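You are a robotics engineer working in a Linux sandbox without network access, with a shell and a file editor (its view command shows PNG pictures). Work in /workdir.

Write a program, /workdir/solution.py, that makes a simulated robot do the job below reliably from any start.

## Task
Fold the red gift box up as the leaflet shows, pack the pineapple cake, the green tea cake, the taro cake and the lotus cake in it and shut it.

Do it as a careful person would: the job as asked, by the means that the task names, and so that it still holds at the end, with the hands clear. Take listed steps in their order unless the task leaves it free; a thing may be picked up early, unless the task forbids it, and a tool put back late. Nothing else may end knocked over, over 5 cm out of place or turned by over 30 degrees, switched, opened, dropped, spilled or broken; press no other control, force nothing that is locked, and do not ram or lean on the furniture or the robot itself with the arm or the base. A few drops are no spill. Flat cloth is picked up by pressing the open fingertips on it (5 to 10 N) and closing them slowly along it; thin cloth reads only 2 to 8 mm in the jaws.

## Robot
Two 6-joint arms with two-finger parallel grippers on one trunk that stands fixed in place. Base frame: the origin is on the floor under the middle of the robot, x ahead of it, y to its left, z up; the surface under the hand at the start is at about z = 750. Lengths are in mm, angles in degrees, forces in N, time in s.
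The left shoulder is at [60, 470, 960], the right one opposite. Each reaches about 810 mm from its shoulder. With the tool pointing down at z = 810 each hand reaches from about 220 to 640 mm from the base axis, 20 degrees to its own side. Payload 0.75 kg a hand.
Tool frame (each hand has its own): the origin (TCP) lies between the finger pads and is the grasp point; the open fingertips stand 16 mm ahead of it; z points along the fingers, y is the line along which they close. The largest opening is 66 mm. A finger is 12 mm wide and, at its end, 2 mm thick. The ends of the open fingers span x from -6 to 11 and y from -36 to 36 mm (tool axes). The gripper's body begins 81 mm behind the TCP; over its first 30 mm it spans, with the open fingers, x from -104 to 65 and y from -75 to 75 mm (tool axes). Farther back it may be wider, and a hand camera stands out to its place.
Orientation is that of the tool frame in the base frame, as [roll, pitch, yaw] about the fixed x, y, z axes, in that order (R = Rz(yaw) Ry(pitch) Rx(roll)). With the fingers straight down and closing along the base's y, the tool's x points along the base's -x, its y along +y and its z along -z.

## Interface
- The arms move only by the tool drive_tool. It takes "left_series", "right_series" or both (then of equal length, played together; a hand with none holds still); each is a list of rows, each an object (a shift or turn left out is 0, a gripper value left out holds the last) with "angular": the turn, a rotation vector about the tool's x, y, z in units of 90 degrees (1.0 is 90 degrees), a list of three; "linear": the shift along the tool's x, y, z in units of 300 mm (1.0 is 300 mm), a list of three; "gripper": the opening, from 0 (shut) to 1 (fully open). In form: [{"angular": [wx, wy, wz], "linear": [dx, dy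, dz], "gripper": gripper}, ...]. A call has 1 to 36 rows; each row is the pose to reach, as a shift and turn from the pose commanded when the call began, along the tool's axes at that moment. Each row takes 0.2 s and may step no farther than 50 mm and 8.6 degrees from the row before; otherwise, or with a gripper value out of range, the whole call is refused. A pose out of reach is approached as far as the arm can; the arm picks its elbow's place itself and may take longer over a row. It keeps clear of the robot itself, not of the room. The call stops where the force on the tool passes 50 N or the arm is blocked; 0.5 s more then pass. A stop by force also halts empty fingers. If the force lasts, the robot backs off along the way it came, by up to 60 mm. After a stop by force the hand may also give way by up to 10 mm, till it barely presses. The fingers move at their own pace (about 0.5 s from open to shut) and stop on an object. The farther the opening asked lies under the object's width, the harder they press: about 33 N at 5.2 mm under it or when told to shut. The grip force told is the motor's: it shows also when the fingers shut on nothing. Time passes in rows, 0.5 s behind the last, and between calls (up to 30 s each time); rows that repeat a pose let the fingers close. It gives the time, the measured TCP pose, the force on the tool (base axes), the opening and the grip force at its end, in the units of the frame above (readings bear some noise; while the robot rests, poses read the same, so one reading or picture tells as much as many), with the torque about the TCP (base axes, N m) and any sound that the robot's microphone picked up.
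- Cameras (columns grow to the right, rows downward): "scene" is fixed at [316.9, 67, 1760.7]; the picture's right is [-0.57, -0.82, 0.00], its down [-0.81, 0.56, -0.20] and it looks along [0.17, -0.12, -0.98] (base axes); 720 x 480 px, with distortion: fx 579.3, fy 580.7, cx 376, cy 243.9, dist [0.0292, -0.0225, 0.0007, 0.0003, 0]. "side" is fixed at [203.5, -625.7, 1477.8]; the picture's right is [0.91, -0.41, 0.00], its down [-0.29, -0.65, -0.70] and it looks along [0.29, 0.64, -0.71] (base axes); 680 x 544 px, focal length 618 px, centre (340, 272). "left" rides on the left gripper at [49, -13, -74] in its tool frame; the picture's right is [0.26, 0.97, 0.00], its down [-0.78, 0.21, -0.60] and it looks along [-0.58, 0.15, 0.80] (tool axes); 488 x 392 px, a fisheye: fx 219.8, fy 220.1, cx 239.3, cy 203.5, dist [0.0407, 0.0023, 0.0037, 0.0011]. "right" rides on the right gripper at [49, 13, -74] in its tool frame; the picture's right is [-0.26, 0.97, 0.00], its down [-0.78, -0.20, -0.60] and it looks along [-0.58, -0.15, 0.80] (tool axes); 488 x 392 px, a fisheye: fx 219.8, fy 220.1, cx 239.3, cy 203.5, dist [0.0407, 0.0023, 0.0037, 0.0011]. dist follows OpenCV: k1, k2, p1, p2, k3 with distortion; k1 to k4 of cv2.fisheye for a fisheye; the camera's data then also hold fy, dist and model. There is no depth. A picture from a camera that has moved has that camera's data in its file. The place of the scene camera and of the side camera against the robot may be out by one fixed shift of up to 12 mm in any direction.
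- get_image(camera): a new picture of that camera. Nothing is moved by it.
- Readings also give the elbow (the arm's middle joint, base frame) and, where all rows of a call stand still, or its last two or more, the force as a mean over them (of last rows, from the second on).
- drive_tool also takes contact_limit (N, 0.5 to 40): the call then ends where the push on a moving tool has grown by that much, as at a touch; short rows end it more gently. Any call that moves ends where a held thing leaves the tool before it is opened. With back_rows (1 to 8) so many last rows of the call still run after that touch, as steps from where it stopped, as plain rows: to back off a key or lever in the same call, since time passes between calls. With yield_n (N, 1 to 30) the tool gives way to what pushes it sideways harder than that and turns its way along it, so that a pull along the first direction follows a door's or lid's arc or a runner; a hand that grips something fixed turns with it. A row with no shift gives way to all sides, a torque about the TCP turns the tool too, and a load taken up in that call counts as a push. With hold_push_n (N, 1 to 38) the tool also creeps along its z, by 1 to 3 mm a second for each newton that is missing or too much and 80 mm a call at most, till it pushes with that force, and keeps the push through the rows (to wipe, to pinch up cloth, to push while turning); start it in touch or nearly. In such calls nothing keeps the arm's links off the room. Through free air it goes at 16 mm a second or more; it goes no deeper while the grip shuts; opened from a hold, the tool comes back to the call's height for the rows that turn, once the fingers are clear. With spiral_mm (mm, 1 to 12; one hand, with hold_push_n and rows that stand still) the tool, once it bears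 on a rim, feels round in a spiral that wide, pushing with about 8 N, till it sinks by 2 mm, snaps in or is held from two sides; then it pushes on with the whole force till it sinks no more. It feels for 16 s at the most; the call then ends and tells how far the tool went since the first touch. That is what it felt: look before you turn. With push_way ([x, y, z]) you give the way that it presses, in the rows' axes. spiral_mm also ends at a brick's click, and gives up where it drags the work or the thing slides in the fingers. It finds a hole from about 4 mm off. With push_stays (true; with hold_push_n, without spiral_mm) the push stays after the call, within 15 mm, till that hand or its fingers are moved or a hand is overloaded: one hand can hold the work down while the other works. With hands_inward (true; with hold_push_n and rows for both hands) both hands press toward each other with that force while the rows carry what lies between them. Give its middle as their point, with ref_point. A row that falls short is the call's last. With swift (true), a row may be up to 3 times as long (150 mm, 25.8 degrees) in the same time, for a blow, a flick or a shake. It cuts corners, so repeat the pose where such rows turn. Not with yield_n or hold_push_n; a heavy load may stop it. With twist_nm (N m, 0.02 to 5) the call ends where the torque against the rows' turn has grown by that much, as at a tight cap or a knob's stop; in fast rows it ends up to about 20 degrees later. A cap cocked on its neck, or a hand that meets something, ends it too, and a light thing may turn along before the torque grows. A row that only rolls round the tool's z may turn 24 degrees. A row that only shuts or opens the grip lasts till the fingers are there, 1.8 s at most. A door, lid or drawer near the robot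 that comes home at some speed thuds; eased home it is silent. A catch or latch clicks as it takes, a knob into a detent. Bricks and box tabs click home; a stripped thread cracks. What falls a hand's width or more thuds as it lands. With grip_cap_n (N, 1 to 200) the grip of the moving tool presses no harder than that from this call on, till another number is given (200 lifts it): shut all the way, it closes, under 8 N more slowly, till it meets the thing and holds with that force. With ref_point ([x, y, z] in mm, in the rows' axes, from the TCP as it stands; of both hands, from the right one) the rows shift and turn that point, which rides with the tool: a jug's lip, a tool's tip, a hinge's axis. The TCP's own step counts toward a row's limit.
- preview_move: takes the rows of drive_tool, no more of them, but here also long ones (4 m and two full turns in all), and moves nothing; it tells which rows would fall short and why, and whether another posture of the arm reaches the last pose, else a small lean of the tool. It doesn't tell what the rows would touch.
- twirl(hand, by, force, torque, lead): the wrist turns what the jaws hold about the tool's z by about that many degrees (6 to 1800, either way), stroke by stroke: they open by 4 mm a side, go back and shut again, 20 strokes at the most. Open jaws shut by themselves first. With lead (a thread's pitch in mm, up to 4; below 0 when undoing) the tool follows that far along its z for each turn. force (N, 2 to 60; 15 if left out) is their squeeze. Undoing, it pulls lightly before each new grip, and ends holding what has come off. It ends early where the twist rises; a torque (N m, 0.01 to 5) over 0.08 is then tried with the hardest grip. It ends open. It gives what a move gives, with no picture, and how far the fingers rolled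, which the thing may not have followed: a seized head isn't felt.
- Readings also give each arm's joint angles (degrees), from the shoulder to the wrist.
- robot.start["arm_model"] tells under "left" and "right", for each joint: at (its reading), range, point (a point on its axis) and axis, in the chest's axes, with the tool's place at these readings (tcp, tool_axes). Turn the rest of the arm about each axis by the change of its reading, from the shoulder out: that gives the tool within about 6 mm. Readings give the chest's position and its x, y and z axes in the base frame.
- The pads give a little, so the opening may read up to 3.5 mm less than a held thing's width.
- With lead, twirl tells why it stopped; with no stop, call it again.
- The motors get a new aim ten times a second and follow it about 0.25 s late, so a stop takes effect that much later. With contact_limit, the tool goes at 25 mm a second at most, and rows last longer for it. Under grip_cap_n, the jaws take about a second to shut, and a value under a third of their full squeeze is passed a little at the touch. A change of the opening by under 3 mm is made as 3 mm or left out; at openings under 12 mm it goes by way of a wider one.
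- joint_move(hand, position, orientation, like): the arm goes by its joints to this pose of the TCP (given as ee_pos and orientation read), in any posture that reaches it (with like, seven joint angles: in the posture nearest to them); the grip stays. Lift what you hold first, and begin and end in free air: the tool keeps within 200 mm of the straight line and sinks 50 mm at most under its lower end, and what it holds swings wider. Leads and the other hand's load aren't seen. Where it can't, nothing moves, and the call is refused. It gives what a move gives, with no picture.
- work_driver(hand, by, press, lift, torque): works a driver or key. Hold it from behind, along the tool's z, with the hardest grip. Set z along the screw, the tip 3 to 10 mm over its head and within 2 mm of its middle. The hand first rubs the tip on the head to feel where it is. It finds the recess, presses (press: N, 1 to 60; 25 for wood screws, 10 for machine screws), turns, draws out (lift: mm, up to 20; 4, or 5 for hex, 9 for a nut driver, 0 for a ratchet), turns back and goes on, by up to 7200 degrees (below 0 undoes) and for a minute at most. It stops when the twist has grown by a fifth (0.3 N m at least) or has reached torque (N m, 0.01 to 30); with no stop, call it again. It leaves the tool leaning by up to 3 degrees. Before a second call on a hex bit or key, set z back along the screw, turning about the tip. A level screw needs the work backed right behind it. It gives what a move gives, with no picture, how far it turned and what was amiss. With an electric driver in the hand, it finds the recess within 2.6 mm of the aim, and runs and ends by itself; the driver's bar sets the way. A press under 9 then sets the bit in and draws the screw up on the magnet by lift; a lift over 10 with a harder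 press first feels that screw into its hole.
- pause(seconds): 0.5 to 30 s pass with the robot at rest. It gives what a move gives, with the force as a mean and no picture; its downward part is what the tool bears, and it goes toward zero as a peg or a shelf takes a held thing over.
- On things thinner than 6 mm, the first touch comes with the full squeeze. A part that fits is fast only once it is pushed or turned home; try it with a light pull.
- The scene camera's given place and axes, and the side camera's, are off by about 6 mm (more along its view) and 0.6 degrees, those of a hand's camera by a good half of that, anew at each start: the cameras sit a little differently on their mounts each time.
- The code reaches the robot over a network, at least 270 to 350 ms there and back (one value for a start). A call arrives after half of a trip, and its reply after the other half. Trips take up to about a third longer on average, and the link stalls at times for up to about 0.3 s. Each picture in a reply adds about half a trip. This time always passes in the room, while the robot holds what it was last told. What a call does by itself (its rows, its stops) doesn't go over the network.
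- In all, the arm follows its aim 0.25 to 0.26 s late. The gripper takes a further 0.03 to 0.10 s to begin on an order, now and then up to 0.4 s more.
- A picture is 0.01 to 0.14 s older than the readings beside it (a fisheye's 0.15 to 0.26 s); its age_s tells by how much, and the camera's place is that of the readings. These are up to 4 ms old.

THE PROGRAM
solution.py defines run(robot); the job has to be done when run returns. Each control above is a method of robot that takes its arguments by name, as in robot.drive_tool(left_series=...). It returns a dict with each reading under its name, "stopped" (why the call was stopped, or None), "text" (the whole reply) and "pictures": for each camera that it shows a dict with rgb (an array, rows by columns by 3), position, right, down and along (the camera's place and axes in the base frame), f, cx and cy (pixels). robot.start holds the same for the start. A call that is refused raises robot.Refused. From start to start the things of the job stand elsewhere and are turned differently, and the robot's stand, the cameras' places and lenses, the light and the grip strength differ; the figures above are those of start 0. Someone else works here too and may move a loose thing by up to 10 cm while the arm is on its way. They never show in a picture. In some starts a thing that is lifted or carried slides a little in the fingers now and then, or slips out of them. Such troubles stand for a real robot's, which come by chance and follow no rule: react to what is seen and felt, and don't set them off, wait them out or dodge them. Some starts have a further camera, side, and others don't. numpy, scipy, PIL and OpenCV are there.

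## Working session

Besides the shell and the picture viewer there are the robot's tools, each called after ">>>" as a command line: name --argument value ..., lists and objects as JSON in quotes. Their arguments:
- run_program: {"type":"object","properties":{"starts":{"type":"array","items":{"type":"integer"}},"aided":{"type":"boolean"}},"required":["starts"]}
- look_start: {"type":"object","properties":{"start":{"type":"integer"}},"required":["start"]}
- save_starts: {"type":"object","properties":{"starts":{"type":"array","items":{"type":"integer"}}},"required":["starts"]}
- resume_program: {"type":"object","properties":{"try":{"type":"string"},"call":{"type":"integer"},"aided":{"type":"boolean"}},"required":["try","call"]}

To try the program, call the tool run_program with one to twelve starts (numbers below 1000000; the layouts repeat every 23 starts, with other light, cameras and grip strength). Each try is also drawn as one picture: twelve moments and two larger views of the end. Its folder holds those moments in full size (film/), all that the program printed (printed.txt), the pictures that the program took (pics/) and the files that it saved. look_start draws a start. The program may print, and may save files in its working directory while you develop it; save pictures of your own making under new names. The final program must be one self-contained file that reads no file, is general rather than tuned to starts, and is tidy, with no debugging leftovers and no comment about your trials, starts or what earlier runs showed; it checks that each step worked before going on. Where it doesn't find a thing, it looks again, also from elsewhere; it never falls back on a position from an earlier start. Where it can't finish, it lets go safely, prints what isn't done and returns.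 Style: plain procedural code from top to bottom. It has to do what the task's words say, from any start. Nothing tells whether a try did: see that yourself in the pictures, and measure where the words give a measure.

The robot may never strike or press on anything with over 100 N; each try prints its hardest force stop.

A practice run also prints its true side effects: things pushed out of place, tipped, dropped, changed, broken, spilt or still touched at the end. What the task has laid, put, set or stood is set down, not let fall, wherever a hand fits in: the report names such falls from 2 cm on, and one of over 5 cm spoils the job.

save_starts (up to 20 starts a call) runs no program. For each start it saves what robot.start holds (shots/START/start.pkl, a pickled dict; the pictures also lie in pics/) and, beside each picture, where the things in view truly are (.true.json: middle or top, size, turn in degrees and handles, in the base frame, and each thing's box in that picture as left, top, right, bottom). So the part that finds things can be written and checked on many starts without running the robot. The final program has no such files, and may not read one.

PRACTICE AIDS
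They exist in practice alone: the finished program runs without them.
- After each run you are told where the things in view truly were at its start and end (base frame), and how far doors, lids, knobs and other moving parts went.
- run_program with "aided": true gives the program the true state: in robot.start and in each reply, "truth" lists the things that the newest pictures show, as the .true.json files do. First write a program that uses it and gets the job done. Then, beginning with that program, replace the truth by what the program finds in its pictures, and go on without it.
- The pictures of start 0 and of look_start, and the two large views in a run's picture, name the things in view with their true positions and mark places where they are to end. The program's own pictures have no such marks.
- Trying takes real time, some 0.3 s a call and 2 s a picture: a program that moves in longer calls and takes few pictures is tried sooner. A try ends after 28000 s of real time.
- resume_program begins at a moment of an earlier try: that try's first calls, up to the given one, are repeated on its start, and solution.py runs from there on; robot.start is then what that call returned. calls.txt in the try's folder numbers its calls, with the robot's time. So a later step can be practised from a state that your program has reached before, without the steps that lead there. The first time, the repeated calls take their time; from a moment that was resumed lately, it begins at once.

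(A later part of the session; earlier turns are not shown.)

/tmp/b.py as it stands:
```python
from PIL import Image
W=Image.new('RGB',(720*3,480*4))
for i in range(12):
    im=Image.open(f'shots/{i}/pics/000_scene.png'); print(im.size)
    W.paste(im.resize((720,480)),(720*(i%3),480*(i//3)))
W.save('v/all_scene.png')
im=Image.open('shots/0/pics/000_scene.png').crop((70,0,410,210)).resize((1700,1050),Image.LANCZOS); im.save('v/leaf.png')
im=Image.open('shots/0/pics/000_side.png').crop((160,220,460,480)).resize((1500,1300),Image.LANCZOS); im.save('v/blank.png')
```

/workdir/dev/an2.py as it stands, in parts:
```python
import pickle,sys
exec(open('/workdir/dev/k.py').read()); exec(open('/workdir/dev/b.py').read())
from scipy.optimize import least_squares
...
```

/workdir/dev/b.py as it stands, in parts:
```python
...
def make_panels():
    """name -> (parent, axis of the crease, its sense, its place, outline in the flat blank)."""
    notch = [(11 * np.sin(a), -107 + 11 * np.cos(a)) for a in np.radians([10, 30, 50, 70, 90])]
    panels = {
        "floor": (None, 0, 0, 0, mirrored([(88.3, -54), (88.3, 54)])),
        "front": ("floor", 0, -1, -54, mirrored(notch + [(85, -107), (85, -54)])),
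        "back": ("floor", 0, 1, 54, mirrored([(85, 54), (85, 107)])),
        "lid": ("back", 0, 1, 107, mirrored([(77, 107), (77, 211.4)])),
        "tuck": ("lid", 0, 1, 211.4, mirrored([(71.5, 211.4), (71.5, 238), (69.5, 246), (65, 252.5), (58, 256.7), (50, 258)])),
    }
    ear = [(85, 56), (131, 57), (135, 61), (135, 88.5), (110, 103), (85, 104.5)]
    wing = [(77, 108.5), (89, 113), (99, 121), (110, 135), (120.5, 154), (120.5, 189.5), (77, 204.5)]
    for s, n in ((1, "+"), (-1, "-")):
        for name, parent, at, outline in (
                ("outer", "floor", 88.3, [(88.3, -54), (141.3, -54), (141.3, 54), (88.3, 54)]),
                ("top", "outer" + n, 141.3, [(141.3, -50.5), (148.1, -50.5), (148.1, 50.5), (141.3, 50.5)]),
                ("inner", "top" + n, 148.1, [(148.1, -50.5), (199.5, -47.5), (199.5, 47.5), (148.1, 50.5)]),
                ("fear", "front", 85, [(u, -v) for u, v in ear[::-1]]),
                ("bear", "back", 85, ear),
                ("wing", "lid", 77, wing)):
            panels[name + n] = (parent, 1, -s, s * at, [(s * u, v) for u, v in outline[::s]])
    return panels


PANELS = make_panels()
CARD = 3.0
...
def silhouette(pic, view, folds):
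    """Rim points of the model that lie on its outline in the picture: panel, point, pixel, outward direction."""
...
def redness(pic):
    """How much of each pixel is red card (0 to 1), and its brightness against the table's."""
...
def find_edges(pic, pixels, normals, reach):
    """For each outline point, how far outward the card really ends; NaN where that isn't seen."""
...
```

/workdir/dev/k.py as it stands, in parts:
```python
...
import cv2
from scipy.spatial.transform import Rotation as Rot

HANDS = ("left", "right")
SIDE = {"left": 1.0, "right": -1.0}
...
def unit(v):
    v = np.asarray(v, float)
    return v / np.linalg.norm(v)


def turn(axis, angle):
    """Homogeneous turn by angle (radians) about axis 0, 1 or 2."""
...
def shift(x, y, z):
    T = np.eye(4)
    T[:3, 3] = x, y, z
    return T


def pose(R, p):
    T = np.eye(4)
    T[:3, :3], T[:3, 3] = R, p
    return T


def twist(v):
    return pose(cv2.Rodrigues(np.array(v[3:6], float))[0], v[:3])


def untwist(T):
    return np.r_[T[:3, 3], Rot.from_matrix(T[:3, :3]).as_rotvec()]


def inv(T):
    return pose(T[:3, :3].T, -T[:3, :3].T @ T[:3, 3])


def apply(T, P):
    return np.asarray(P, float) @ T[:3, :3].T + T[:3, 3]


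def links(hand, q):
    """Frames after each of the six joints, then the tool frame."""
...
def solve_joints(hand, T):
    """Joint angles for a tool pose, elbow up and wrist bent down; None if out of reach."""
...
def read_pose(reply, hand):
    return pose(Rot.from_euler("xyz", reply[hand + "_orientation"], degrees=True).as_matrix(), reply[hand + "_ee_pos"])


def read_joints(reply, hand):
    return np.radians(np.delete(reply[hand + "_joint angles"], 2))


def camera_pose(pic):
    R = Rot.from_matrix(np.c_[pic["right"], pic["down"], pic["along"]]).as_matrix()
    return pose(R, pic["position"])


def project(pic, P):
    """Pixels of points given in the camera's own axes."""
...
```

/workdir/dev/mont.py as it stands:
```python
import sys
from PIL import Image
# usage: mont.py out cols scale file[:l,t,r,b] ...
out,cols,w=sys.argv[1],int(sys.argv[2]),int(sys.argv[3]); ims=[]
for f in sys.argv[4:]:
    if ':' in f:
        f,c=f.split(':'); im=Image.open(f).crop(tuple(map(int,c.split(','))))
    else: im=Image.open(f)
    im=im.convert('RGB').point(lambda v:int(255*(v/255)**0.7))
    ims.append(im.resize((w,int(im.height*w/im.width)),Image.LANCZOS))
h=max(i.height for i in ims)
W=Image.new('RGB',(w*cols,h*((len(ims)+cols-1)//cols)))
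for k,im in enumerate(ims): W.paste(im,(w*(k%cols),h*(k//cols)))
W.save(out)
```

```bash
cd /workdir
python3 - <<'E'
s=open('dev/b.py').read()
s=s.replace("[(88.3, -54), (141.3, -54), (141.3, 54), (88.3, 54)]","[(88.3, -55), (142, -55), (142, 55), (88.3, 55)]")
s=s.replace("[(141.3, -50.5), (148.1, -50.5), (148.1, 50.5), (141.3, 50.5)]","[(141.3, -51), (148.1, -51), (148.1, 51), (141.3, 51)]")
s=s.replace("[(148.1, -50.5), (199.5, -47.5), (199.5, 47.5), (148.1, 50.5)]","[(148.1, -51), (199.3, -48), (199.3, 48), (148.1, 51)]")
s=s.replace("(71.5, 211.4), (71.5, 238), (69.5, 246)","(72, 211.4), (72, 238), (69.7, 246)")
open('dev/b.py','w').write(s)
E
cat > dev/m.py <<'E'


# ---------------------------------------------------------------- moving the arms

TIP = shift(2.5, 0, 16)
MASSES = [(1, 0.79, [20, 0, 226]), (2, 0.32, [0, 0, 106]), (3, 0.41, [0, 0, 251]), (4, 0.12, [0, 0, 47]),
          (5, 0.85, [-17, 0, 109])]
STIFFNESS = np.array([200.0, 265.0, 227.0, 78.0, 37.0, 10.4])
SAG = np.radians([0, 0.145, 0.09, 0.4, 0.3, 0])
DRAG = np.radians([0.16, 0.33, 0.42, 0.2, 0.2, 0.25])
DRAG_BY_LOAD = np.radians([0, 0.058, 0, 0, 0, 0])
HOME = np.radians([10, -5, 95, 0, 80, 0])

STATE = {}
ARM = {}


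class Trouble(Exception):
    """A step could not be done."""


def jacobian(hand, q, point=None, frames=None):
    """Shift (mm) and turn of a point on the arm for each radian of each joint."""
    frames = frames or links(hand, q)
    point = (frames[6] @ TIP)[:3, 3] if point is None else point
    axes = np.array([frames[i][:3, 1] if i in (1, 2, 4) else -SIDE[hand] * frames[i][:3, 2] for i in range(6)])
    return np.c_[np.cross(axes, point - np.array([F[:3, 3] for F in frames[:6]])), axes].T


def weight_torque(hand, q):
    frames = links(hand, q)
    return sum(-9.81e-3 * mass * jacobian(hand, q, apply(frames[k], at), frames)[2] * (np.arange(6) <= k)
               for k, mass, at in MASSES)


def tip_pose(hand, q=None):
    """Where the fingertips truly are."""
    arm = ARM[hand]
    return arm["base"] @ links(hand, (arm["q"] if q is None else q) + arm["offsets"])[6] @ TIP


def joints_for(hand, T):
    q = solve_joints(hand, inv(ARM[hand]["base"]) @ T @ inv(TIP))
    if q is None:
        raise Trouble("a place is out of the %s hand's reach" % hand)
    return q - ARM[hand]["offsets"]


def note(reply):
    STATE["reply"] = reply
    for hand in HANDS:
        q = read_joints(reply, hand)
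        miss = read_pose(reply, hand)[:3, 3] - links(hand, q)[6][:3, 3]
        J = jacobian(hand, q)[:3]
        ARM[hand]["q"] = q + J.T @ np.linalg.solve(J @ J.T + 1e4 * np.eye(3), miss)
    return reply


def jump(hand, q):
    """Go to a posture by the joints. This also makes the commanded pose known again."""
    T = links(hand, q)[6]
    note(STATE["robot"].joint_move(hand=hand, position=T[:3, 3].tolist(),
                                   orientation=Rot.from_matrix(T[:3, :3]).as_euler("xyz", degrees=True).tolist()))
    ARM[hand].update(command=T, wanted=q, aim=tip_pose(hand, q), lean=np.zeros(6), trim=np.zeros(6), force=np.zeros(3))


def command_for(hand, T, force):
    """The pose to command so that the soft arm, with its sag and friction, gets to T and pushes there."""
    arm = ARM[hand]
    q = joints_for(hand, T)
    load = weight_torque(hand, q)
    arm["lean"] = np.clip(arm["lean"] + (q - arm["wanted"]) / np.radians(0.1), -1, 1)
    arm.update(wanted=q, aim=T, force=force)
    push = jacobian(hand, q)[:3].T @ force / 1000 / STIFFNESS
    return links(hand, q - SAG * load + arm["lean"] * (DRAG + DRAG_BY_LOAD * np.abs(load)) + push + arm["trim"])[6]


def blend(A, B, t):
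    step = untwist(inv(A) @ B)
    return A @ twist(step * t)


def send(commands, **options):
    """Play lists of (commanded pose, opening), one list a hand."""
    count = max(len(rows) for rows in commands.values())
    last = {hand: ARM[hand]["command"] for hand in commands}
    queue = []
    for i in range(count):
        goal = {hand: rows[min(i, len(rows) - 1)] for hand, rows in commands.items()}
        steps = [untwist(inv(last[hand]) @ goal[hand][0]) for hand in goal]
        n = 1 + int(max(max(np.linalg.norm(v[:3]) / 45, np.linalg.norm(v[3:]) / np.radians(8)) for v in steps))
        queue += [{hand: (blend(last[hand], T, (k + 1) / n), grip) for hand, (T, grip) in goal.items()} for k in range(n)]
        last = {hand: goal[hand][0] for hand in goal}
    while queue:
        n = 1
        while n < min(36, len(queue)) and all(np.linalg.norm(untwist(inv(ARM[hand]["command"]) @ T)[3:]) < 1.5 and
                                              np.linalg.norm((inv(ARM[hand]["command"]) @ T)[:3, 3]) < 295
                                              for hand, (T, _) in queue[n].items()):
            n += 1
        part, queue = queue[:n], queue[n:]
        series = {}
        for hand in commands:
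            steps = [untwist(inv(ARM[hand]["command"]) @ row[hand][0]) for row in part]
            series[hand + "_series"] = [{"linear": (v[:3] / 300).tolist(), "angular": (v[3:] / (np.pi / 2)).tolist(),
                                         "gripper": float(row[hand][1] / 66)} for v, row in zip(steps, part)]
        reply = note(STATE["robot"].drive_tool(**series, **options))
        for hand in commands:
            ARM[hand]["command"], ARM[hand]["grip"] = part[-1][hand]
        STATE["heard"] += [line for line in reply["text"].splitlines() if "click" in line or "sound" in line]
        if reply["stopped"]:
            raise Trouble("a move was stopped: %s" % reply["stopped"])


def route(hand, poses, speed=100, grip=None, force=(0, 0, 0)):
    """Commands along straight lines through the given fingertip poses, at a speed in mm/s."""
    arm = ARM[hand]
    poses = [arm["aim"]] + list(poses)
    steps = [untwist(inv(A) @ B) for A, B in zip(poses, poses[1:])]
    ends = np.cumsum([max(np.linalg.norm(v[:3]), 120 * np.linalg.norm(v[3:]), 1e-6) for v in steps])
    n = max(2, int(np.ceil(ends[-1] / (0.2 * speed))))
    marks = np.linspace(0, ends[-1], n + 1)[1:]
    if ends[-1] / n > 5:
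        marks = np.r_[marks[:-1], ends[-1] - np.array([0.35, 0.08, 0]) * ends[-1] / n]
    before, rows = arm["force"], []
    for k, t in enumerate(np.interp(marks, np.r_[0, ends], np.arange(len(poses)))):
        i = min(int(t), len(steps) - 1)
        push = before + (np.asarray(force) - before) * min(1, (k + 1) / 2)
        rows.append((command_for(hand, blend(poses[i], poses[i + 1], t - i), push), arm["grip"] if grip is None else grip))
    return rows


def move(hand, *poses, speed=100, grip=None, force=(0, 0, 0), **options):
    send({hand: route(hand, poses or [ARM[hand]["aim"]], speed, grip, force)}, **options)


def settle(hand, within=1.0):
    """In free air, work off what friction has left between the fingertips and their aim."""
    arm = ARM[hand]
    for _ in range(3):
        if np.linalg.norm(tip_pose(hand)[:3, 3] - arm["aim"][:3, 3]) < within:
            break
        miss = arm["wanted"] - arm["q"]
        off = np.abs(miss) * np.linalg.norm(jacobian(hand, arm["q"])[:3], axis=0) > 0.4 * within
        behind = off & (miss * arm["lean"] > 0) & (np.abs(arm["lean"]) > 0.9)
        arm["trim"] = np.clip(arm["trim"] + np.where(behind, miss, 0), -0.01, 0.01)
        arm["lean"] = np.where(off, np.sign(miss), arm["lean"])
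        move(hand)


def swing(hand, q, grip=None):
    """Commands that take the arm to a posture by its joints."""
    start = ARM[hand]["wanted"]
    n = 1 + int(np.max(np.abs(q - start)) / np.radians(5))
    ARM[hand]["trim"] = np.zeros(6)
    return route(hand, [tip_pose(hand, start + (q - start) * (i + 1) / n) for i in range(n)], 170, grip)


def begin(robot):
    STATE.update(robot=robot, heard=[], fixed={}, views=[], folds={})
    for hand in HANDS:
        mount = inv(read_pose(robot.start, hand) @ TIP) @ camera_pose(robot.start["pictures"][hand])
        ARM[hand] = dict(base=np.eye(4), offsets=np.zeros(6), given_mount=mount, mount=mount, grip=66.0)
    for name in ("scene", "side"):
        if name in robot.start["pictures"]:
            STATE["fixed"][name] = camera_pose(robot.start["pictures"][name])
    for hand in HANDS:
        jump(hand, HOME)
E
cat > dev/c.py <<'E'


# ---------------------------------------------------------------- seeing

def snap(name):
    """A new picture, with the camera's corrected pose."""
    pic = dict(STATE["robot"].get_image(camera=name)["pictures"][name], name=name)
    pic["pose"] = tip_pose(name) @ ARM[name]["mount"] if name in HANDS else STATE["fixed"][name]
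    return pic


def level(x, y, z, yaw):
    return shift(x, y, z) @ turn(2, yaw)


def from_above(pic, image, z, cell):
    """The image laid out on the level plane z: rows along x from 0, columns along y from -750."""
    X, Y = np.meshgrid(np.arange(0, 900, cell), np.arange(-750, 750, cell), indexing="ij")
    at = project(pic, apply(inv(pic["pose"]), np.stack([X, Y, np.full(X.shape, z)], -1))).astype(np.float32)
    return cv2.remap(image, at[..., 0], at[..., 1], cv2.INTER_LINEAR)


def search_blank(pic, z):
    """Rough pose of the flat blank in a picture, and the share of it that is seen red."""
    red, even = redness(pic)
    votes = np.where(red > 0.22, 1.0, np.where(even[..., 1] > 0.6, -1.0, 0.0)).astype(np.float32)
    plan = from_above(pic, votes, z + CARD, 4.0)
    best = (-np.inf, None)
    for yaw in np.radians(np.arange(0, 360, 3)):
        shape = np.zeros((151, 151), np.float32)
        for panel in PANELS.values():
            corners = np.array(panel[4]) @ turn(2, yaw)[:2, :2].T / 4 + 75
            cv2.fillPoly(shape, [np.round(corners[:, ::-1] * 8).astype(np.int32)], 1, shift=3)
        score = cv2.filter2D(plan, -1, 2 * shape - cv2.dilate(shape, np.ones((7, 7))), borderType=cv2.BORDER_CONSTANT)
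        i, j = np.unravel_index(np.argmax(score), score.shape)
        if score[i, j] / shape.sum() > best[0]:
            best = (score[i, j] / shape.sum(), level(4.0 * i, 4.0 * j - 750, z, yaw))
    return best


def fit_view(pic, view, reaches):
    """Pose of the flat blank in the camera's axes, and how firmly the picture fixes it; None if it doesn't fit."""
    for reach in reaches:
        _, P, pixels, normals, _ = silhouette(pic, view, {})
        gap = find_edges(pic, pixels, normals, reach) if len(P) else np.zeros(0)
        seen = np.isfinite(gap)
        if seen.sum() < 50:
            return None
        P, normals, goal = P[seen], normals[seen], (pixels + normals * gap[:, None])[seen]
        for _ in range(4):
            misses = [np.sum((project(pic, apply(view @ twist(v), P)) - goal) * normals, 1)
                      for v in np.vstack([np.zeros(6), 1e-4 * np.eye(6)])]
            J = (np.array(misses[1:]) - misses[0]).T / 1e-4
            weight = 1 / (1 + (5 * misses[0] / reach) ** 2)
            firmness = J.T @ (J * weight[:, None]) + np.diag([0.01] * 3 + [100] * 3)
            view = view @ twist(-np.linalg.solve(firmness, J.T @ (weight * misses[0])))
    return (view, firmness) if np.median(np.abs(misses[0])) < 0.45 else None


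def calibrate():
    """Fit joint offsets, camera mounts and the blank's places to all pictures of the flat blank."""
    views, places = STATE["views"], STATE["places"]
    rigid = np.r_[1, 1, 1, np.radians([1, 1, 1])]
    spreads = {"table": np.array([30.0])}
    for hand in HANDS:
        spreads[hand, "offsets"] = np.radians([1.5, 0.7, 1, 3, 3, 2])
        spreads[hand, "mount"] = rigid * [3, 3, 3, 0.5, 0.5, 0.3]
        spreads[hand, "base"] = rigid * [1.5, 1.5, 1.5, 0.25, 0.25, 0.1]
    spreads.update({name: rigid * [8, 8, 12, 0.7, 0.7, 0.7] for name in STATE["fixed"]})
    spreads.update({i: np.array([30, 30, 0.1]) for i in range(len(places))})
    cuts = np.cumsum([len(v) for v in spreads.values()])

    def unpack(x):
        return {key: part * spreads[key] for key, part in zip(spreads, np.split(x, cuts[:-1]))}

    def place(p, i):
        return places[i] @ level(p[i][0], p[i][1], p["table"][0], p[i][2])

    def camera(p, pic):
        name = pic["name"]
        if name not in HANDS:
            return camera_pose(pic) @ twist(p[name])
        return (base(p, name) @ links(name, pic["q"] + p[name, "offsets"])[6] @ TIP @ twist(p[name, "mount"])
                @ ARM[name]["given_mount"])

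    def base(p, hand):
        return shift(60, 470 * SIDE[hand], 900) @ twist(p[hand, "base"]) @ shift(-60, -470 * SIDE[hand], -900)

    def misfit(x, fits):
        p = unpack(x)
        return np.concatenate([x] + [root @ untwist(inv(view) @ inv(camera(p, pic)) @ place(p, pic["place"]))
                                     for pic, view, root in fits])

    x = np.zeros(cuts[-1])
    for wide in (True, False):
        fits, p = [], unpack(x)
        for pic in views:
            reaches = (36, 30, 24, 18, 12, 8, 5, 3) if wide and pic["name"] in HANDS else (10, 6, 3, 3)
            fit = fit_view(pic, inv(camera(p, pic)) @ place(p, pic["place"]), reaches)
            if fit:
                doubt = 0.3 * np.linalg.inv(fit[1]) + np.diag((rigid * [0.4, 0.4, 0.4, 0.08, 0.08, 0.08]) ** 2)
                fits.append((pic, fit[0], np.linalg.cholesky(np.linalg.inv(doubt)).T))
        result = least_squares(misfit, x, args=(fits,), loss="soft_l1", f_scale=2.5, max_nfev=12)
        x = result.x
    p = unpack(x)
    for hand in HANDS:
        arm = ARM[hand]
        arm.update(base=base(p, hand), offsets=p[hand, "offsets"], mount=twist(p[hand, "mount"]) @ arm["given_mount"])
        arm["aim"] = tip_pose(hand, arm["wanted"])
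    for pic in views:
        if pic["name"] not in HANDS:
            STATE["fixed"][pic["name"]] = camera(p, pic)
    places[:] = [place(p, i) for i in range(len(places))]
    STATE["box"] = places[-1]
    good = np.abs(result.fun[len(x):].reshape(-1, 6)).max(1) < 5
    return {name: sum(ok for ok, fit in zip(good, fits) if fit[0]["name"] == name) for name in HANDS + tuple(STATE["fixed"])}


LOOKS = [[-8, 45, 48, -14, 86, -72], [12, 27, 88, -41, 64, -56], [4, 13, 105, -52, 53, -17], [-5, 20, 90, -6, 72, -27],
         [0, 14, 113, 24, 30, 10], [0, 33, 72, 23, 81, 37], [-2, 40, 54, 27, 59, 112], [-14, 28, 93, 60, 35, 104]]


def survey(looks):
    """Take pictures of the flat blank with every camera, and calibrate on them."""
    STATE.setdefault("places", []).append(STATE["box"])
    place = len(STATE["places"]) - 1
    STATE["views"] += [dict(snap(name), place=place) for name in STATE["fixed"]]
    middle = apply(STATE["box"], [0, 35, 0])
    for hand in HANDS:
        waist = np.arctan2(470 - SIDE[hand] * middle[1], middle[0] - 60)
        for look in looks:
            rows = swing(hand, np.radians(look) + [waist, 0, 0, 0, 0, 0], 66)
            send({hand: rows + rows[-1:] * 2})
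            STATE["views"].append(dict(snap(hand), place=place, q=ARM[hand]["q"]))
        send({hand: swing(hand, HOME)})
    return calibrate()
E
sed -i 's/^from scipy.spatial.transform import Rotation as Rot/from scipy.optimize import least_squares\n&/' dev/k.py
cat > dev/dbg.py <<'E'

# ---- debug helpers
import pickle, time, traceback
def log(*a):
    with open('log.txt','a') as f: print(*a,file=f)
np.set_printoptions(suppress=True,linewidth=200,precision=1)
SHORT={'front wall':'front','back wall':'back','lid':'lid','tuck flap':'tuck'}
for _s,_n in (('right','+'),('left','-')):
    for _a,_b in (('outer wall','outer'),('wall top','top'),('inner wall','inner'),('front ear','fear'),('back ear','bear'),('lid wing','wing')): SHORT[_s+' '+_a]=_b+_n
class Counted:
    def __init__(s,r,n=0): s.r=r; s.n=n; s.start=r.start; s.truth={}
    def __getattr__(s,k):
        def f(**kw):
            s.n+=1; r=getattr(s.r,k)(**kw)
            if k=='get_image':
                for t in r.get('truth',[]): s.truth[t['name']]=t
            return r
        return f
def checkpoint(name):
    st={k:v for k,v in STATE.items() if k not in('robot','views')}
    pickle.dump((st,ARM,STATE['robot'].n),open(name+'.ck','wb')); log('CHECKPOINT',name,'call',STATE['robot'].n)
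def restore(robot,path):
    st,arm,n=pickle.load(open('/workdir/runs/'+path+'.ck','rb')); STATE.update(st); ARM.update(arm); STATE['robot']=Counted(robot,n); STATE['views']=[]
_k=[0]
def peek(label,cams=('scene','side','left','right')):
    rb=STATE['robot']; rb.truth={}; ims=[]; pics=[]
    for c in cams:
        if c not in HANDS and c not in STATE['fixed']: continue
        p=snap(c); im=p['rgb']; pics.append(p)
        if c not in HANDS:
            m=apply(inv(p['pose'])@STATE['box'],[0,30,50]); u=project(p,m); s=400/(p['f']*400/m[2])
            im=cv2.warpAffine(im,np.array([[s,0,240-s*u[0]],[0,s,196-s*u[1]]]),(480,392),flags=cv2.INTER_CUBIC)
        ims.append((255*(im/255.)**0.7).astype(np.uint8))
    im=np.ascontiguousarray(np.hstack(ims)); cv2.putText(im,'%d %s'%(_k[0],label),(5,20),0,0.7,(0,0,255),2)
    cv2.imwrite('pk%02d.png'%_k[0],im[...,::-1])
    T=rb.truth; b=T.get('red gift box')
    pickle.dump((pics,T,{k:v for k,v in STATE.items() if k in('box','folds')},{h:(tip_pose(h),ARM[h]['q'],ARM[h]['grip']) for h in HANDS}),open('pk%02d.pkl'%_k[0],'wb'))
    log('#%d %s:'%(_k[0],label),' '.join('%s=%d'%(SHORT[n[13:]],t['now']) for n,t in sorted(T.items()) if 'now' in t and (abs(t['now'])>0.6)), '| box',b and (b['centre'],b['yaw'],b['tilt']),STATE['heard'][-2:]); _k[0]+=1
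def where(h,label=''):
    B=STATE['box']; r=STATE['reply']
    log('  ',label,h[0],'at',(inv(B)@tip_pose(h))[:3,3],'aim',(inv(B)@ARM[h]['aim'])[:3,3],'F',np.array(r[h+'_contact_force'])@B[:3,:3],'w',r[h+'_grip_width'])
def run(robot):
    try: main(robot)
    except Exception: log(traceback.format_exc()); print('EXC')
E
cat > dev/mk.sh <<'E'
#!/bin/bash
cd /workdir/dev; cat k.py b.py m.py c.py $(ls t.py 2>/dev/null) dbg.py $1 > ../solution.py; python3 -m py_compile ../solution.py
E
chmod +x dev/mk.sh
cat > dev/e2.py <<'E'
def tool(p,z,x):
    z=unit(z); y=unit(np.cross(z,x)); return STATE['box']@pose(np.c_[np.cross(y,z),y,z],p)
def main(robot):
    begin(Counted(robot))
    s,STATE['box']=search_blank(snap('scene'),750); log(s,STATE['box'][:3,3])
    t=time.time(); log(survey(LOOKS),time.time()-t,STATE['box'][:3,3])
    for h in HANDS: log(np.degrees(ARM[h]['offsets']),untwist(ARM[h]['mount']@inv(ARM[h]['given_mount']))*[1,1,1,57,57,57])
    checkpoint('cal')
    for h in HANDS:
      s=SIDE[h]
      for tilt in (0.1,1):
        P=lambda u,v,z:tool([u,v,z],[s*tilt*.8,tilt*.6,-1],[-s,0,0])
        send({h:swing(h,joints_for(h,P(-40*s,0,100)),0)}); where(h)
        move(h,P(-40*s,0,12)); where(h); settle(h); where(h,'settled')
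        for z in (8,5,3,1,-2,-6,-10,-15):
            move(h,P(-40*s,0,z),speed=20); where(h)
        move(h,P(-40*s,0,20)); where(h)
        move(h,P(-40*s,0,100))
      send({h:swing(h,HOME)})
E
dev/mk.sh e2.py
```

```text
(no output)
```

>>> run_program --starts '[21]' --aided true

```text
start 21: the program ran to its end; ended at 189 s after 103 calls; force stops 0; side effects: none; picture: runs/005_start21/film.png
truly, at the start (base frame, mm): red gift box middle [356.0, 37.0, 748.0], turned -89.0 degrees; pineapple cake middle [311.0, 292.0, 757.0], turned -75.0 degrees; red gift box inside top [360.0, 37.0, 749.0], turned -89.0 degrees; green tea cake middle [508.0, 267.0, 757.0], turned 103.0 degrees; taro cake middle [426.0, -216.0, 757.0], turned -149.0 degrees; lotus cake middle [440.0, -312.0, 757.0], turned -125.0 degrees; red gift box right inner wall middle [360.0, -137.0, 748.0], turned to 0.0 degrees (shut 90.0, open 0.0); red gift box right wall top middle [359.0, -108.0, 748.0], turned to 0.0 degrees (shut 90.0, open 0.0); red gift box right outer wall middle [359.0, -78.0, 748.0], turned to -0.0 degrees (shut 90.0, open 0.0); red gift box right front ear middle [280.0, -73.0, 748.0], turned to -0.0 degrees (shut 90.0, open 0.0); red gift box right back ear middle [438.0, -70.0, 748.0], turned to 0.0 degrees (shut 90.0, open 0.0); red gift box front wall middle [276.0, 35.0, 748.0], turned to 0.0 degrees (shut 90.0, open 0.0); red gift box left front ear middle [275.0, 144.0, 748.0], turned to -0.0 degrees (shut 90.0, open 0.0); red gift box left outer wall middle [354.0, 152.0, 748.0], turned to -0.0 degrees (shut 90.0, open 0.0); red gift box left wall top middle [353.0, 182.0, 748.0], turned to 0.0 degrees (shut 90.0, open 0.0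); red gift box left inner wall middle [353.0, 211.0, 748.0], turned to 0.0 degrees (shut 90.0, open 0.0)
truly, at the end (base frame, mm): red gift box middle [374.0, 34.0, 748.0], turned -89.0 degrees; pineapple cake middle [311.0, 292.0, 757.0], turned -75.0 degrees; red gift box inside top [378.0, 34.0, 749.0], turned -89.0 degrees; green tea cake middle [508.0, 267.0, 757.0], turned 103.0 degrees; taro cake middle [426.0, -216.0, 757.0], turned -149.0 degrees; lotus cake middle [440.0, -312.0, 757.0], turned -125.0 degrees; red gift box left inner wall middle [370.0, 208.0, 748.0], turned to -0.0 degrees (shut 90.0, open 0.0); red gift box left wall top middle [371.0, 178.0, 748.0], turned to 0.0 degrees (shut 90.0, open 0.0); red gift box left outer wall middle [372.0, 148.0, 748.0], turned to 0.0 degrees (shut 90.0, open 0.0); red gift box left back ear middle [451.0, 144.0, 748.0], turned to 0.0 degrees (shut 90.0, open 0.0); red gift box right inner wall middle [378.0, -141.0, 748.0], turned to 0.0 degrees (shut 90.0, open 0.0); red gift box left lid wing middle [533.0, 133.0, 748.0], turned to 0.0 degrees (shut 90.0, open 0.0); red gift box left front ear middle [293.0, 140.0, 748.0], turned to 0.0 degrees (shut 90.0, open 0.0); red gift box right wall top middle [378.0, -111.0, 748.0], turned to 0.0 degrees (shut 90.0, open 0.0)
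truly, parts that move: red gift box right inner wall turns from 90 (shut) to 0 (open) degrees: 0 at the start, 0 to 0 on the way, 0 at the end; red gift box right wall top turns from 90 (shut) to 0 (open) degrees: 0 at the start, 0 to 0 on the way, 0 at the end; red gift box right outer wall turns from 90 (shut) to 0 (open) degrees: -0 at the start, -0 to 0.1 on the way, 0 at the end; red gift box right front ear turns from 90 (shut) to 0 (open) degrees: -0 at the start, -0 to -0 on the way, 0 at the end; red gift box right back ear turns from 90 (shut) to 0 (open) degrees: 0 at the start, 0 to 0 on the way, 0 at the end; red gift box front wall turns from 90 (shut) to 0 (open) degrees: 0 at the start, 0 to 0.1 on the way, 0.1 at the end; red gift box left front ear turns from 90 (shut) to 0 (open) degrees: -0 at the start, -0 to -0 on the way, 0 at the end; red gift box left outer wall turns from 90 (shut) to 0 (open) degrees: -0 at the start, -0 to 0.1 on the way, 0 at the end
```

```bash
cd /workdir; cat $(ls -d runs/* | tail -1)/log.txt
```

```text
1.1030368 [352.  34. 750.]
{'left': np.int64(8), 'right': np.int64(8), 'scene': np.int64(1), 'side': np.int64(1)} 53.998544692993164 [357.8  34.4 746.4]
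[ 0.8  0.3  0.1 -0.4 -2.6  0.2] [ 2.7  2.9  4.3 -0.5  0.3 -0. ]
[-1.3  0.1  0.2  1.9  1.3 -2.5] [-3.6  0.6 -0.1 -0.3 -0.5 -0. ]
CHECKPOINT cal call 43
    l at [-38.9  -1.9 100.8] aim [-40.   0. 100.] F [-3.9 -3.1  0.9] w 0.0
    l at [-39.9  -2.5  11.8] aim [-40.   0.  12.] F [ 0.4 -0.6  1.2] w 0.0
   settled l at [-40.2   0.   12.7] aim [-40.   0.  12.] F [ 4.8  4.1 -2.6] w 0.0
    l at [-42.4  -1.6   5.9] aim [-40.   0.   8.] F [-2.  -2.2  1.4] w 0.0
    l at [-42.   -1.5   4. ] aim [-40.   0.   5.] F [-1.7 -1.5  4.3] w 0.0
    l at [-41.7  -1.4   3.9] aim [-40.   0.   3.] F [-2.7 -2.4  7.6] w 0.0
    l at [-41.   -0.8   3.9] aim [-40.   0.   1.] F [-1.6 -1.6 11.3] w 0.0
    l at [-40.8  -0.6   3.9] aim [-40.   0.  -2.] F [-6.2 -4.5 17.7] w 0.0
    l at [-39.2   0.7   4.1] aim [-40.   0.  -6.] F [-7.4 -5.4 20.7] w 0.0
    l at [-37.6   1.6   4.1] aim [-40.   0. -10.] F [-9.5 -6.1 25.6] w 0.0
    l at [-34.9   3.4   4. ] aim [-40.   0. -15.] F [-9.3 -7.2 29.8] w 0.0
    l at [-39.2  -1.9  18.7] aim [-40.   0.  20.] F [-0.2 -0.1 -3.7] w 0.0
    l at [-38.8  -2.7 100.5] aim [-40.   0. 100.] F [ 3.   1.4 -2.7] w 0.0
    l at [-38.4  -1.2  11.8] aim [-40.   0.  12.] F [-3.2 -1.6  2.7] w 0.0
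   settled l at [-39.6  -0.6  12.3] aim [-40.   0.  12.] F [ 2.4  3.1 -4.9] w 0.0
    l at [-39.7  -1.5   8.6] aim [-40.   0.   8.] F [-0.3 -1.   2.5] w 0.0
    l at [-38.2  -0.8   7.5] aim [-40.   0.   5.] F [-2.5 -1.5  4.6] w 0.0
    l at [-37.5   0.1   7.3] aim [-40.   0.   3.] F [-3.3 -2.9  6.9] w 0.0
    l at [-36.4   0.7   7.1] aim [-40.   0.   1.] F [-4.3 -3.6  9.3] w 0.0
    l at [-33.8   2.6   7. ] aim [-40.   0.  -2.] F [-4.6 -3.4 13. ] w 0.0
    l at [-31.9   4.1   7.1] aim [-40.   0.  -6.] F [-5.6 -4.3 16. ] w 0.0
    l at [-30.4   5.3   7.1] aim [-40.   0. -10.] F [-7.4 -5.8 19.8] w 0.0
    l at [-27.7   7.1   7.1] aim [-40.   0. -15.] F [-8.6 -6.1 24. ] w 0.0
    l at [-38.7  -1.5  20.7] aim [-40.   0.  20.] F [ 3.4  2.  -4.5] w 0.0
    r at [40.5 -1.3 99.6] aim [ 40.   0. 100.] F [ 7.1 -4.3  1.1] w 0.0
    r at [38.9 -0.2 12.5] aim [40.  0. 12.] F [-0.6  1.3  1.9] w 0.0
   settled r at [40.   0.1 11.8] aim [40.  0. 12.] F [-1.4  2.   2.2] w 0.0
    r at [40.2 -0.   7.9] aim [40.  0.  8.] F [ 0.1 -0.8  2.8] w 0.0
    r at [40.1 -0.1  4.8] aim [40.  0.  5.] F [-1.7  0.8  0.8] w 0.0
    r at [40.3 -0.2  4.3] aim [40.  0.  3.] F [-2.7  1.4  7.3] w 0.0
    r at [40.1  0.   4.3] aim [40.  0.  1.] F [ 4.5 -2.2 10.3] w 0.0
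    r at [39.5  0.4  4.1] aim [40.  0. -2.] F [ 2.4 -2.3 13.2] w 0.0
    r at [38.5  1.   4.1] aim [40.  0. -6.] F [ 6.6 -3.8 16.8] w 0.0
    r at [37.8  1.6  4.1] aim [ 40.   0. -10.] F [ 9.3 -6.5 19.9] w 0.0
    r at [35.2  3.5  4.1] aim [ 40.   0. -15.] F [10.6 -7.5 22.8] w 0.0
    r at [39.7  0.4 20.6] aim [40.  0. 20.] F [-4.3  2.8 -4.5] w 0.0
    r at [39.  -1.6 99.6] aim [ 40.   0. 100.] F [-5.9  2.3 -5. ] w 0.0
    r at [38.6 -2.3 12.8] aim [40.  0. 12.] F [ 3.2 -2.7  4. ] w 0.0
   settled r at [39.4 -0.5 12.5] aim [40.  0. 12.] F [ 3.6 -2.6  2.4] w 0.0
    r at [40.4 -0.4  7.9] aim [40.  0.  8.] F [ 3.5 -2.8  3.7] w 0.0
    r at [39.1  0.6  7.3] aim [40.  0.  5.] F [ 3.6 -2.   5.2] w 0.0
    r at [38.4  1.4  7. ] aim [40.  0.  3.] F [ 3.2 -1.9  6.7] w 0.0
    r at [36.6  2.6  6.9] aim [40.  0.  1.] F [ 5.4 -3.5  8.8] w 0.0
    r at [35.2  3.6  7.1] aim [40.  0. -2.] F [ 5.6 -4.8 10.6] w 0.0
    r at [33.8  4.9  6.7] aim [40.  0. -6.] F [ 6.  -4.2 13.7] w 0.0
    r at [31.6  6.1  6.6] aim [ 40.   0. -10.] F [ 7.1 -5.2 17.6] w 0.0
    r at [29.5  8.   6.7] aim [ 40.   0. -15.] F [ 6.3 -5.  18.5] w 0.0
    r at [40.3  0.1 18.3] aim [40.  0. 20.] F [-3.7  2.2 -4.7] w 0.0
```

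```bash
cd /workdir; sed -i 's/STIFFNESS = .*/STIFFNESS = np.array([200.0, 350.0, 300.0, 78.0, 37.0, 10.4])/' dev/m.py
cat > dev/t.py <<'E'


def tool(p, z, x):
    z = unit(z)
    y = unit(np.cross(z, x))
    return STATE["box"] @ pose(np.c_[np.cross(y, z), y, z], p)
E
cat > dev/e3.py <<'E'
def main(robot):
    restore(robot,'005_start21/cal')
    L=lambda u,v,z:tool([u,v,z],[.7,.2,-1],[-1,0,0])
    send({'left':swing('left',joints_for('left',L(-50,20,100)),0)})
    move('left',L(-50,20,15)); move('left',L(-50,20,6),speed=20); move('left',force=(0,0,-12)); where('left')
    h='right'
    R=lambda u,v,z,t=.7:tool([u,v,z],[0,t,-1],[1,0,0])
    arc=lambda a,r,t=.7:R(45,-54-r*np.cos(np.radians(a)),1.5+r*np.sin(np.radians(a)),t)
    send({h:swing(h,joints_for(h,R(45,-114,100)),0)})
    move(h,R(45,-114,8)); settle(h); move(h,R(45,-114,1.5),speed=15); where(h)
    move(h,arc(0,49),speed=15); where(h); peek('edge')
    move(h,arc(10,49),arc(20,49),speed=15); where(h); peek('20')
    move(h,arc(30,47),arc(45,43),arc(60,40),speed=30); where(h); peek('60')
    move(h,arc(75,40),arc(90,40),speed=30); where(h); peek('90',['side'])
    move(h,arc(60,40),arc(30,40),arc(20,65),speed=50); where(h); peek('rel',['side'])
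    STATE['robot'].pause(seconds=10); peek('wait',['side'])
    move(h,arc(30,40),arc(60,40),arc(90,40),arc(120,42),speed=50); where(h); peek('120',['side'])
    move(h,arc(90,40),arc(60,40),arc(30,40),arc(20,65),speed=50); where(h); peek('rel',['side'])
    move(h,arc(30,40),arc(60,40),arc(90,40),arc(120,42),arc(140,42),arc(160,42),speed=50); where(h); peek('160',['side'])
    move(h,arc(130,42),arc(90,40),arc(60,40),arc(30,40),arc(20,65),speed=50); where(h); peek('rel',['side'])
    STATE['robot'].pause(seconds=30); peek('wait')
E
dev/mk.sh e3.py
cat > dev/pk.sh <<'E'
#!/bin/bash
# pk.sh [run] idx... : stack peek pictures into v/m.png
python3 - "$@" <<'P'
import sys,glob,cv2,numpy as np
a=sys.argv[1:]; run=sorted(glob.glob('/workdir/runs/*'))[-1]
if a and '_' in a[0]: run='/workdir/runs/'+a.pop(0)
fs=[f'{run}/pk{int(i):02d}.png' for i in a] or sorted(glob.glob(run+'/pk*.png'))
rows=[[]]
for f in fs:
    im=cv2.imread(f)
    if im is None: continue
    if sum(i.shape[1] for i in rows[-1])+im.shape[1]>1960: rows.append([])
    rows[-1].append(im)
rows=[np.hstack(r) for r in rows]; w=max(r.shape[1] for r in rows)
cv2.imwrite('/workdir/v/m.png',np.vstack([np.pad(r,((0,0),(0,w-r.shape[1]),(0,0))) for r in rows]))
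P
E
chmod +x dev/pk.sh; sed -n 42,44p runs/005_start21/calls.txt
```

```text
42 81.6 s drive_tool
43 84.3 s drive_tool
44 90.5 s drive_tool
```

>>> resume_program --try "005_start21" --call 43 --aided true

```text
start 21: the program ran to its end; ended at 182 s after 46 calls; force stops 0; side effects: gift box is still touched; picture: runs/006_start21/film.png
truly, at the start (base frame, mm): red gift box middle [356.0, 37.0, 748.0], turned -89.0 degrees; pineapple cake middle [311.0, 292.0, 757.0], turned -75.0 degrees; red gift box inside top [360.0, 37.0, 749.0], turned -89.0 degrees; green tea cake middle [508.0, 267.0, 757.0], turned 103.0 degrees; taro cake middle [426.0, -216.0, 757.0], turned -149.0 degrees; lotus cake middle [440.0, -312.0, 757.0], turned -125.0 degrees; red gift box right inner wall middle [360.0, -137.0, 748.0], turned to 0.0 degrees (shut 90.0, open 0.0); red gift box right wall top middle [359.0, -108.0, 748.0], turned to 0.0 degrees (shut 90.0, open 0.0); red gift box right outer wall middle [359.0, -78.0, 748.0], turned to -0.0 degrees (shut 90.0, open 0.0); red gift box right front ear middle [280.0, -73.0, 748.0], turned to -0.0 degrees (shut 90.0, open 0.0); red gift box right back ear middle [438.0, -70.0, 748.0], turned to 0.0 degrees (shut 90.0, open 0.0); red gift box front wall middle [276.0, 35.0, 748.0], turned to 0.0 degrees (shut 90.0, open 0.0); red gift box left front ear middle [275.0, 144.0, 748.0], turned to -0.0 degrees (shut 90.0, open 0.0); red gift box left outer wall middle [354.0, 152.0, 748.0], turned to -0.0 degrees (shut 90.0, open 0.0); red gift box left wall top middle [353.0, 182.0, 748.0], turned to 0.0 degrees (shut 90.0, open 0.0); red gift box left inner wall middle [353.0, 211.0, 748.0],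 turned to 0.0 degrees (shut 90.0, open 0.0)
truly, at the end (base frame, mm): red gift box middle [358.0, 36.0, 748.0], turned -89.0 degrees; pineapple cake middle [311.0, 292.0, 757.0], turned -75.0 degrees; red gift box inside top [362.0, 36.0, 749.0], turned -89.0 degrees; green tea cake middle [508.0, 267.0, 757.0], turned 103.0 degrees; taro cake middle [426.0, -216.0, 757.0], turned -149.0 degrees; lotus cake middle [440.0, -312.0, 757.0], turned -125.0 degrees; red gift box left outer wall middle [355.0, 151.0, 748.0], turned to 0.0 degrees (shut 90.0, open 0.0); red gift box left back ear middle [434.0, 146.0, 748.0], turned to 0.0 degrees (shut 90.0, open 0.0); red gift box back wall middle [438.0, 38.0, 748.0], turned to 0.0 degrees (shut 90.0, open 0.0); red gift box left wall top middle [354.0, 181.0, 748.0], turned to -0.0 degrees (shut 90.0, open 0.0); red gift box front wall middle [277.0, 34.0, 748.0], turned to 0.0 degrees (shut 90.0, open 0.0); red gift box left front ear middle [276.0, 143.0, 748.0], turned to 0.0 degrees (shut 90.0, open 0.0); red gift box right front ear middle [281.0, -74.0, 748.0], turned to 0.0 degrees (shut 90.0, open 0.0); red gift box left inner wall middle [354.0, 210.0, 748.0], turned to -0.0 degrees (shut 90.0, open 0.0); red gift box left lid wing middle [516.0, 135.0, 748.0], turned to 0.0 degrees (shut 90.0, open 0.0); red gift box lid middle [517.0, 39.0, 748.0], turned to -0.0 degrees (shut 90.0, open 0.0)
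truly, parts that move: red gift box right inner wall turns from 90 (shut) to 0 (open) degrees: 0 at the start, 0 to 0 on the way, 0 at the end; red gift box right wall top turns from 90 (shut) to 0 (open) degrees: 0 at the start, 0 to 0 on the way, -0 at the end; red gift box right outer wall turns from 90 (shut) to 0 (open) degrees: -0 at the start, -0 to -0 on the way, -0 at the end; red gift box right front ear turns from 90 (shut) to 0 (open) degrees: -0 at the start, -0 to -0 on the way, 0 at the end; red gift box right back ear turns from 90 (shut) to 0 (open) degrees: 0 at the start, 0 to 0 on the way, 0 at the end; red gift box front wall turns from 90 (shut) to 0 (open) degrees: 0 at the start, 0 to 0 on the way, 0 at the end; red gift box left front ear turns from 90 (shut) to 0 (open) degrees: -0 at the start, -0 to -0 on the way, 0 at the end; red gift box left outer wall turns from 90 (shut) to 0 (open) degrees: -0 at the start, -0 to -0 on the way, 0 at the end
```

```bash
cd /workdir; cat $(ls -d runs/* | tail -1)/log.txt; dev/pk.sh 0 1 2 10
```

```text
    l at [-48.   20.3   7. ] aim [-50.  20.   6.] F [-3.6 -4.4 15.2] w 0.0
    r at [  44.5 -113.3   57.3] aim [  45.  -114.     1.5] F [-1.9  1.2  3.9] w 0.0
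    r at [  42.6 -112.    56.9] aim [  45.  -103.     1.5] F [-0.5 -2.3  4.7] w 0.0
#0 edge:  | box ([357.0, 36.0, 748.0], -89.0, 0) []
    r at [  51.4 -101.    67.7] aim [  45.  -100.    18.3] F [-1.4 -0.1 -3.9] w 0.0
#1 20:  | box ([357.0, 36.0, 748.0], -89.0, 0) []
    r at [ 49.4 -75.   87.1] aim [ 45.  -74.   36.1] F [ 0.6  0.3 -4.4] w 0.0
#2 60:  | box ([357.0, 36.0, 748.0], -89.0, 0) []
    r at [ 50.2 -56.2  92.3] aim [ 45.  -54.   41.5] F [ 5.8 -2.1  1.3] w 0.0
#3 90:  | box ([357.0, 36.0, 748.0], -89.0, 0) []
    r at [  49.4 -115.9   76.4] aim [  45.  -115.1   23.7] F [-6.2  1.7 -3.3] w 0.0
#4 rel:  | box ([357.0, 36.0, 748.0], -89.0, 0) []
#5 wait:  | box ([357.0, 36.0, 748.0], -89.0, 0) []
    r at [ 51.2 -33.   88.7] aim [ 45.  -33.   37.9] F [ 5.4 -2.   1.8] w 0.0
#6 120:  | box ([357.0, 36.0, 748.0], -89.0, 0) []
    r at [  50.4 -116.8   76.6] aim [  45.  -115.1   23.7] F [-7.6 -0.  -2.8] w 0.0
#7 rel:  | box ([357.0, 36.0, 748.0], -89.0, 0) []
    r at [ 51.5 -15.3  68.6] aim [ 45.  -14.5  15.9] F [ 4.7 -2.6  1.5] w 0.0
#8 160:  | box ([357.0, 36.0, 748.0], -89.0, 0) []
    r at [  49.2 -116.    76.3] aim [  45.  -115.1   23.7] F [-5.9  0.7 -3. ] w 0.0
#9 rel:  | box ([357.0, 36.0, 748.0], -89.0, 0) []
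#10 wait:  | box ([358.0, 36.0, 748.0], -89.0, 0) []
```

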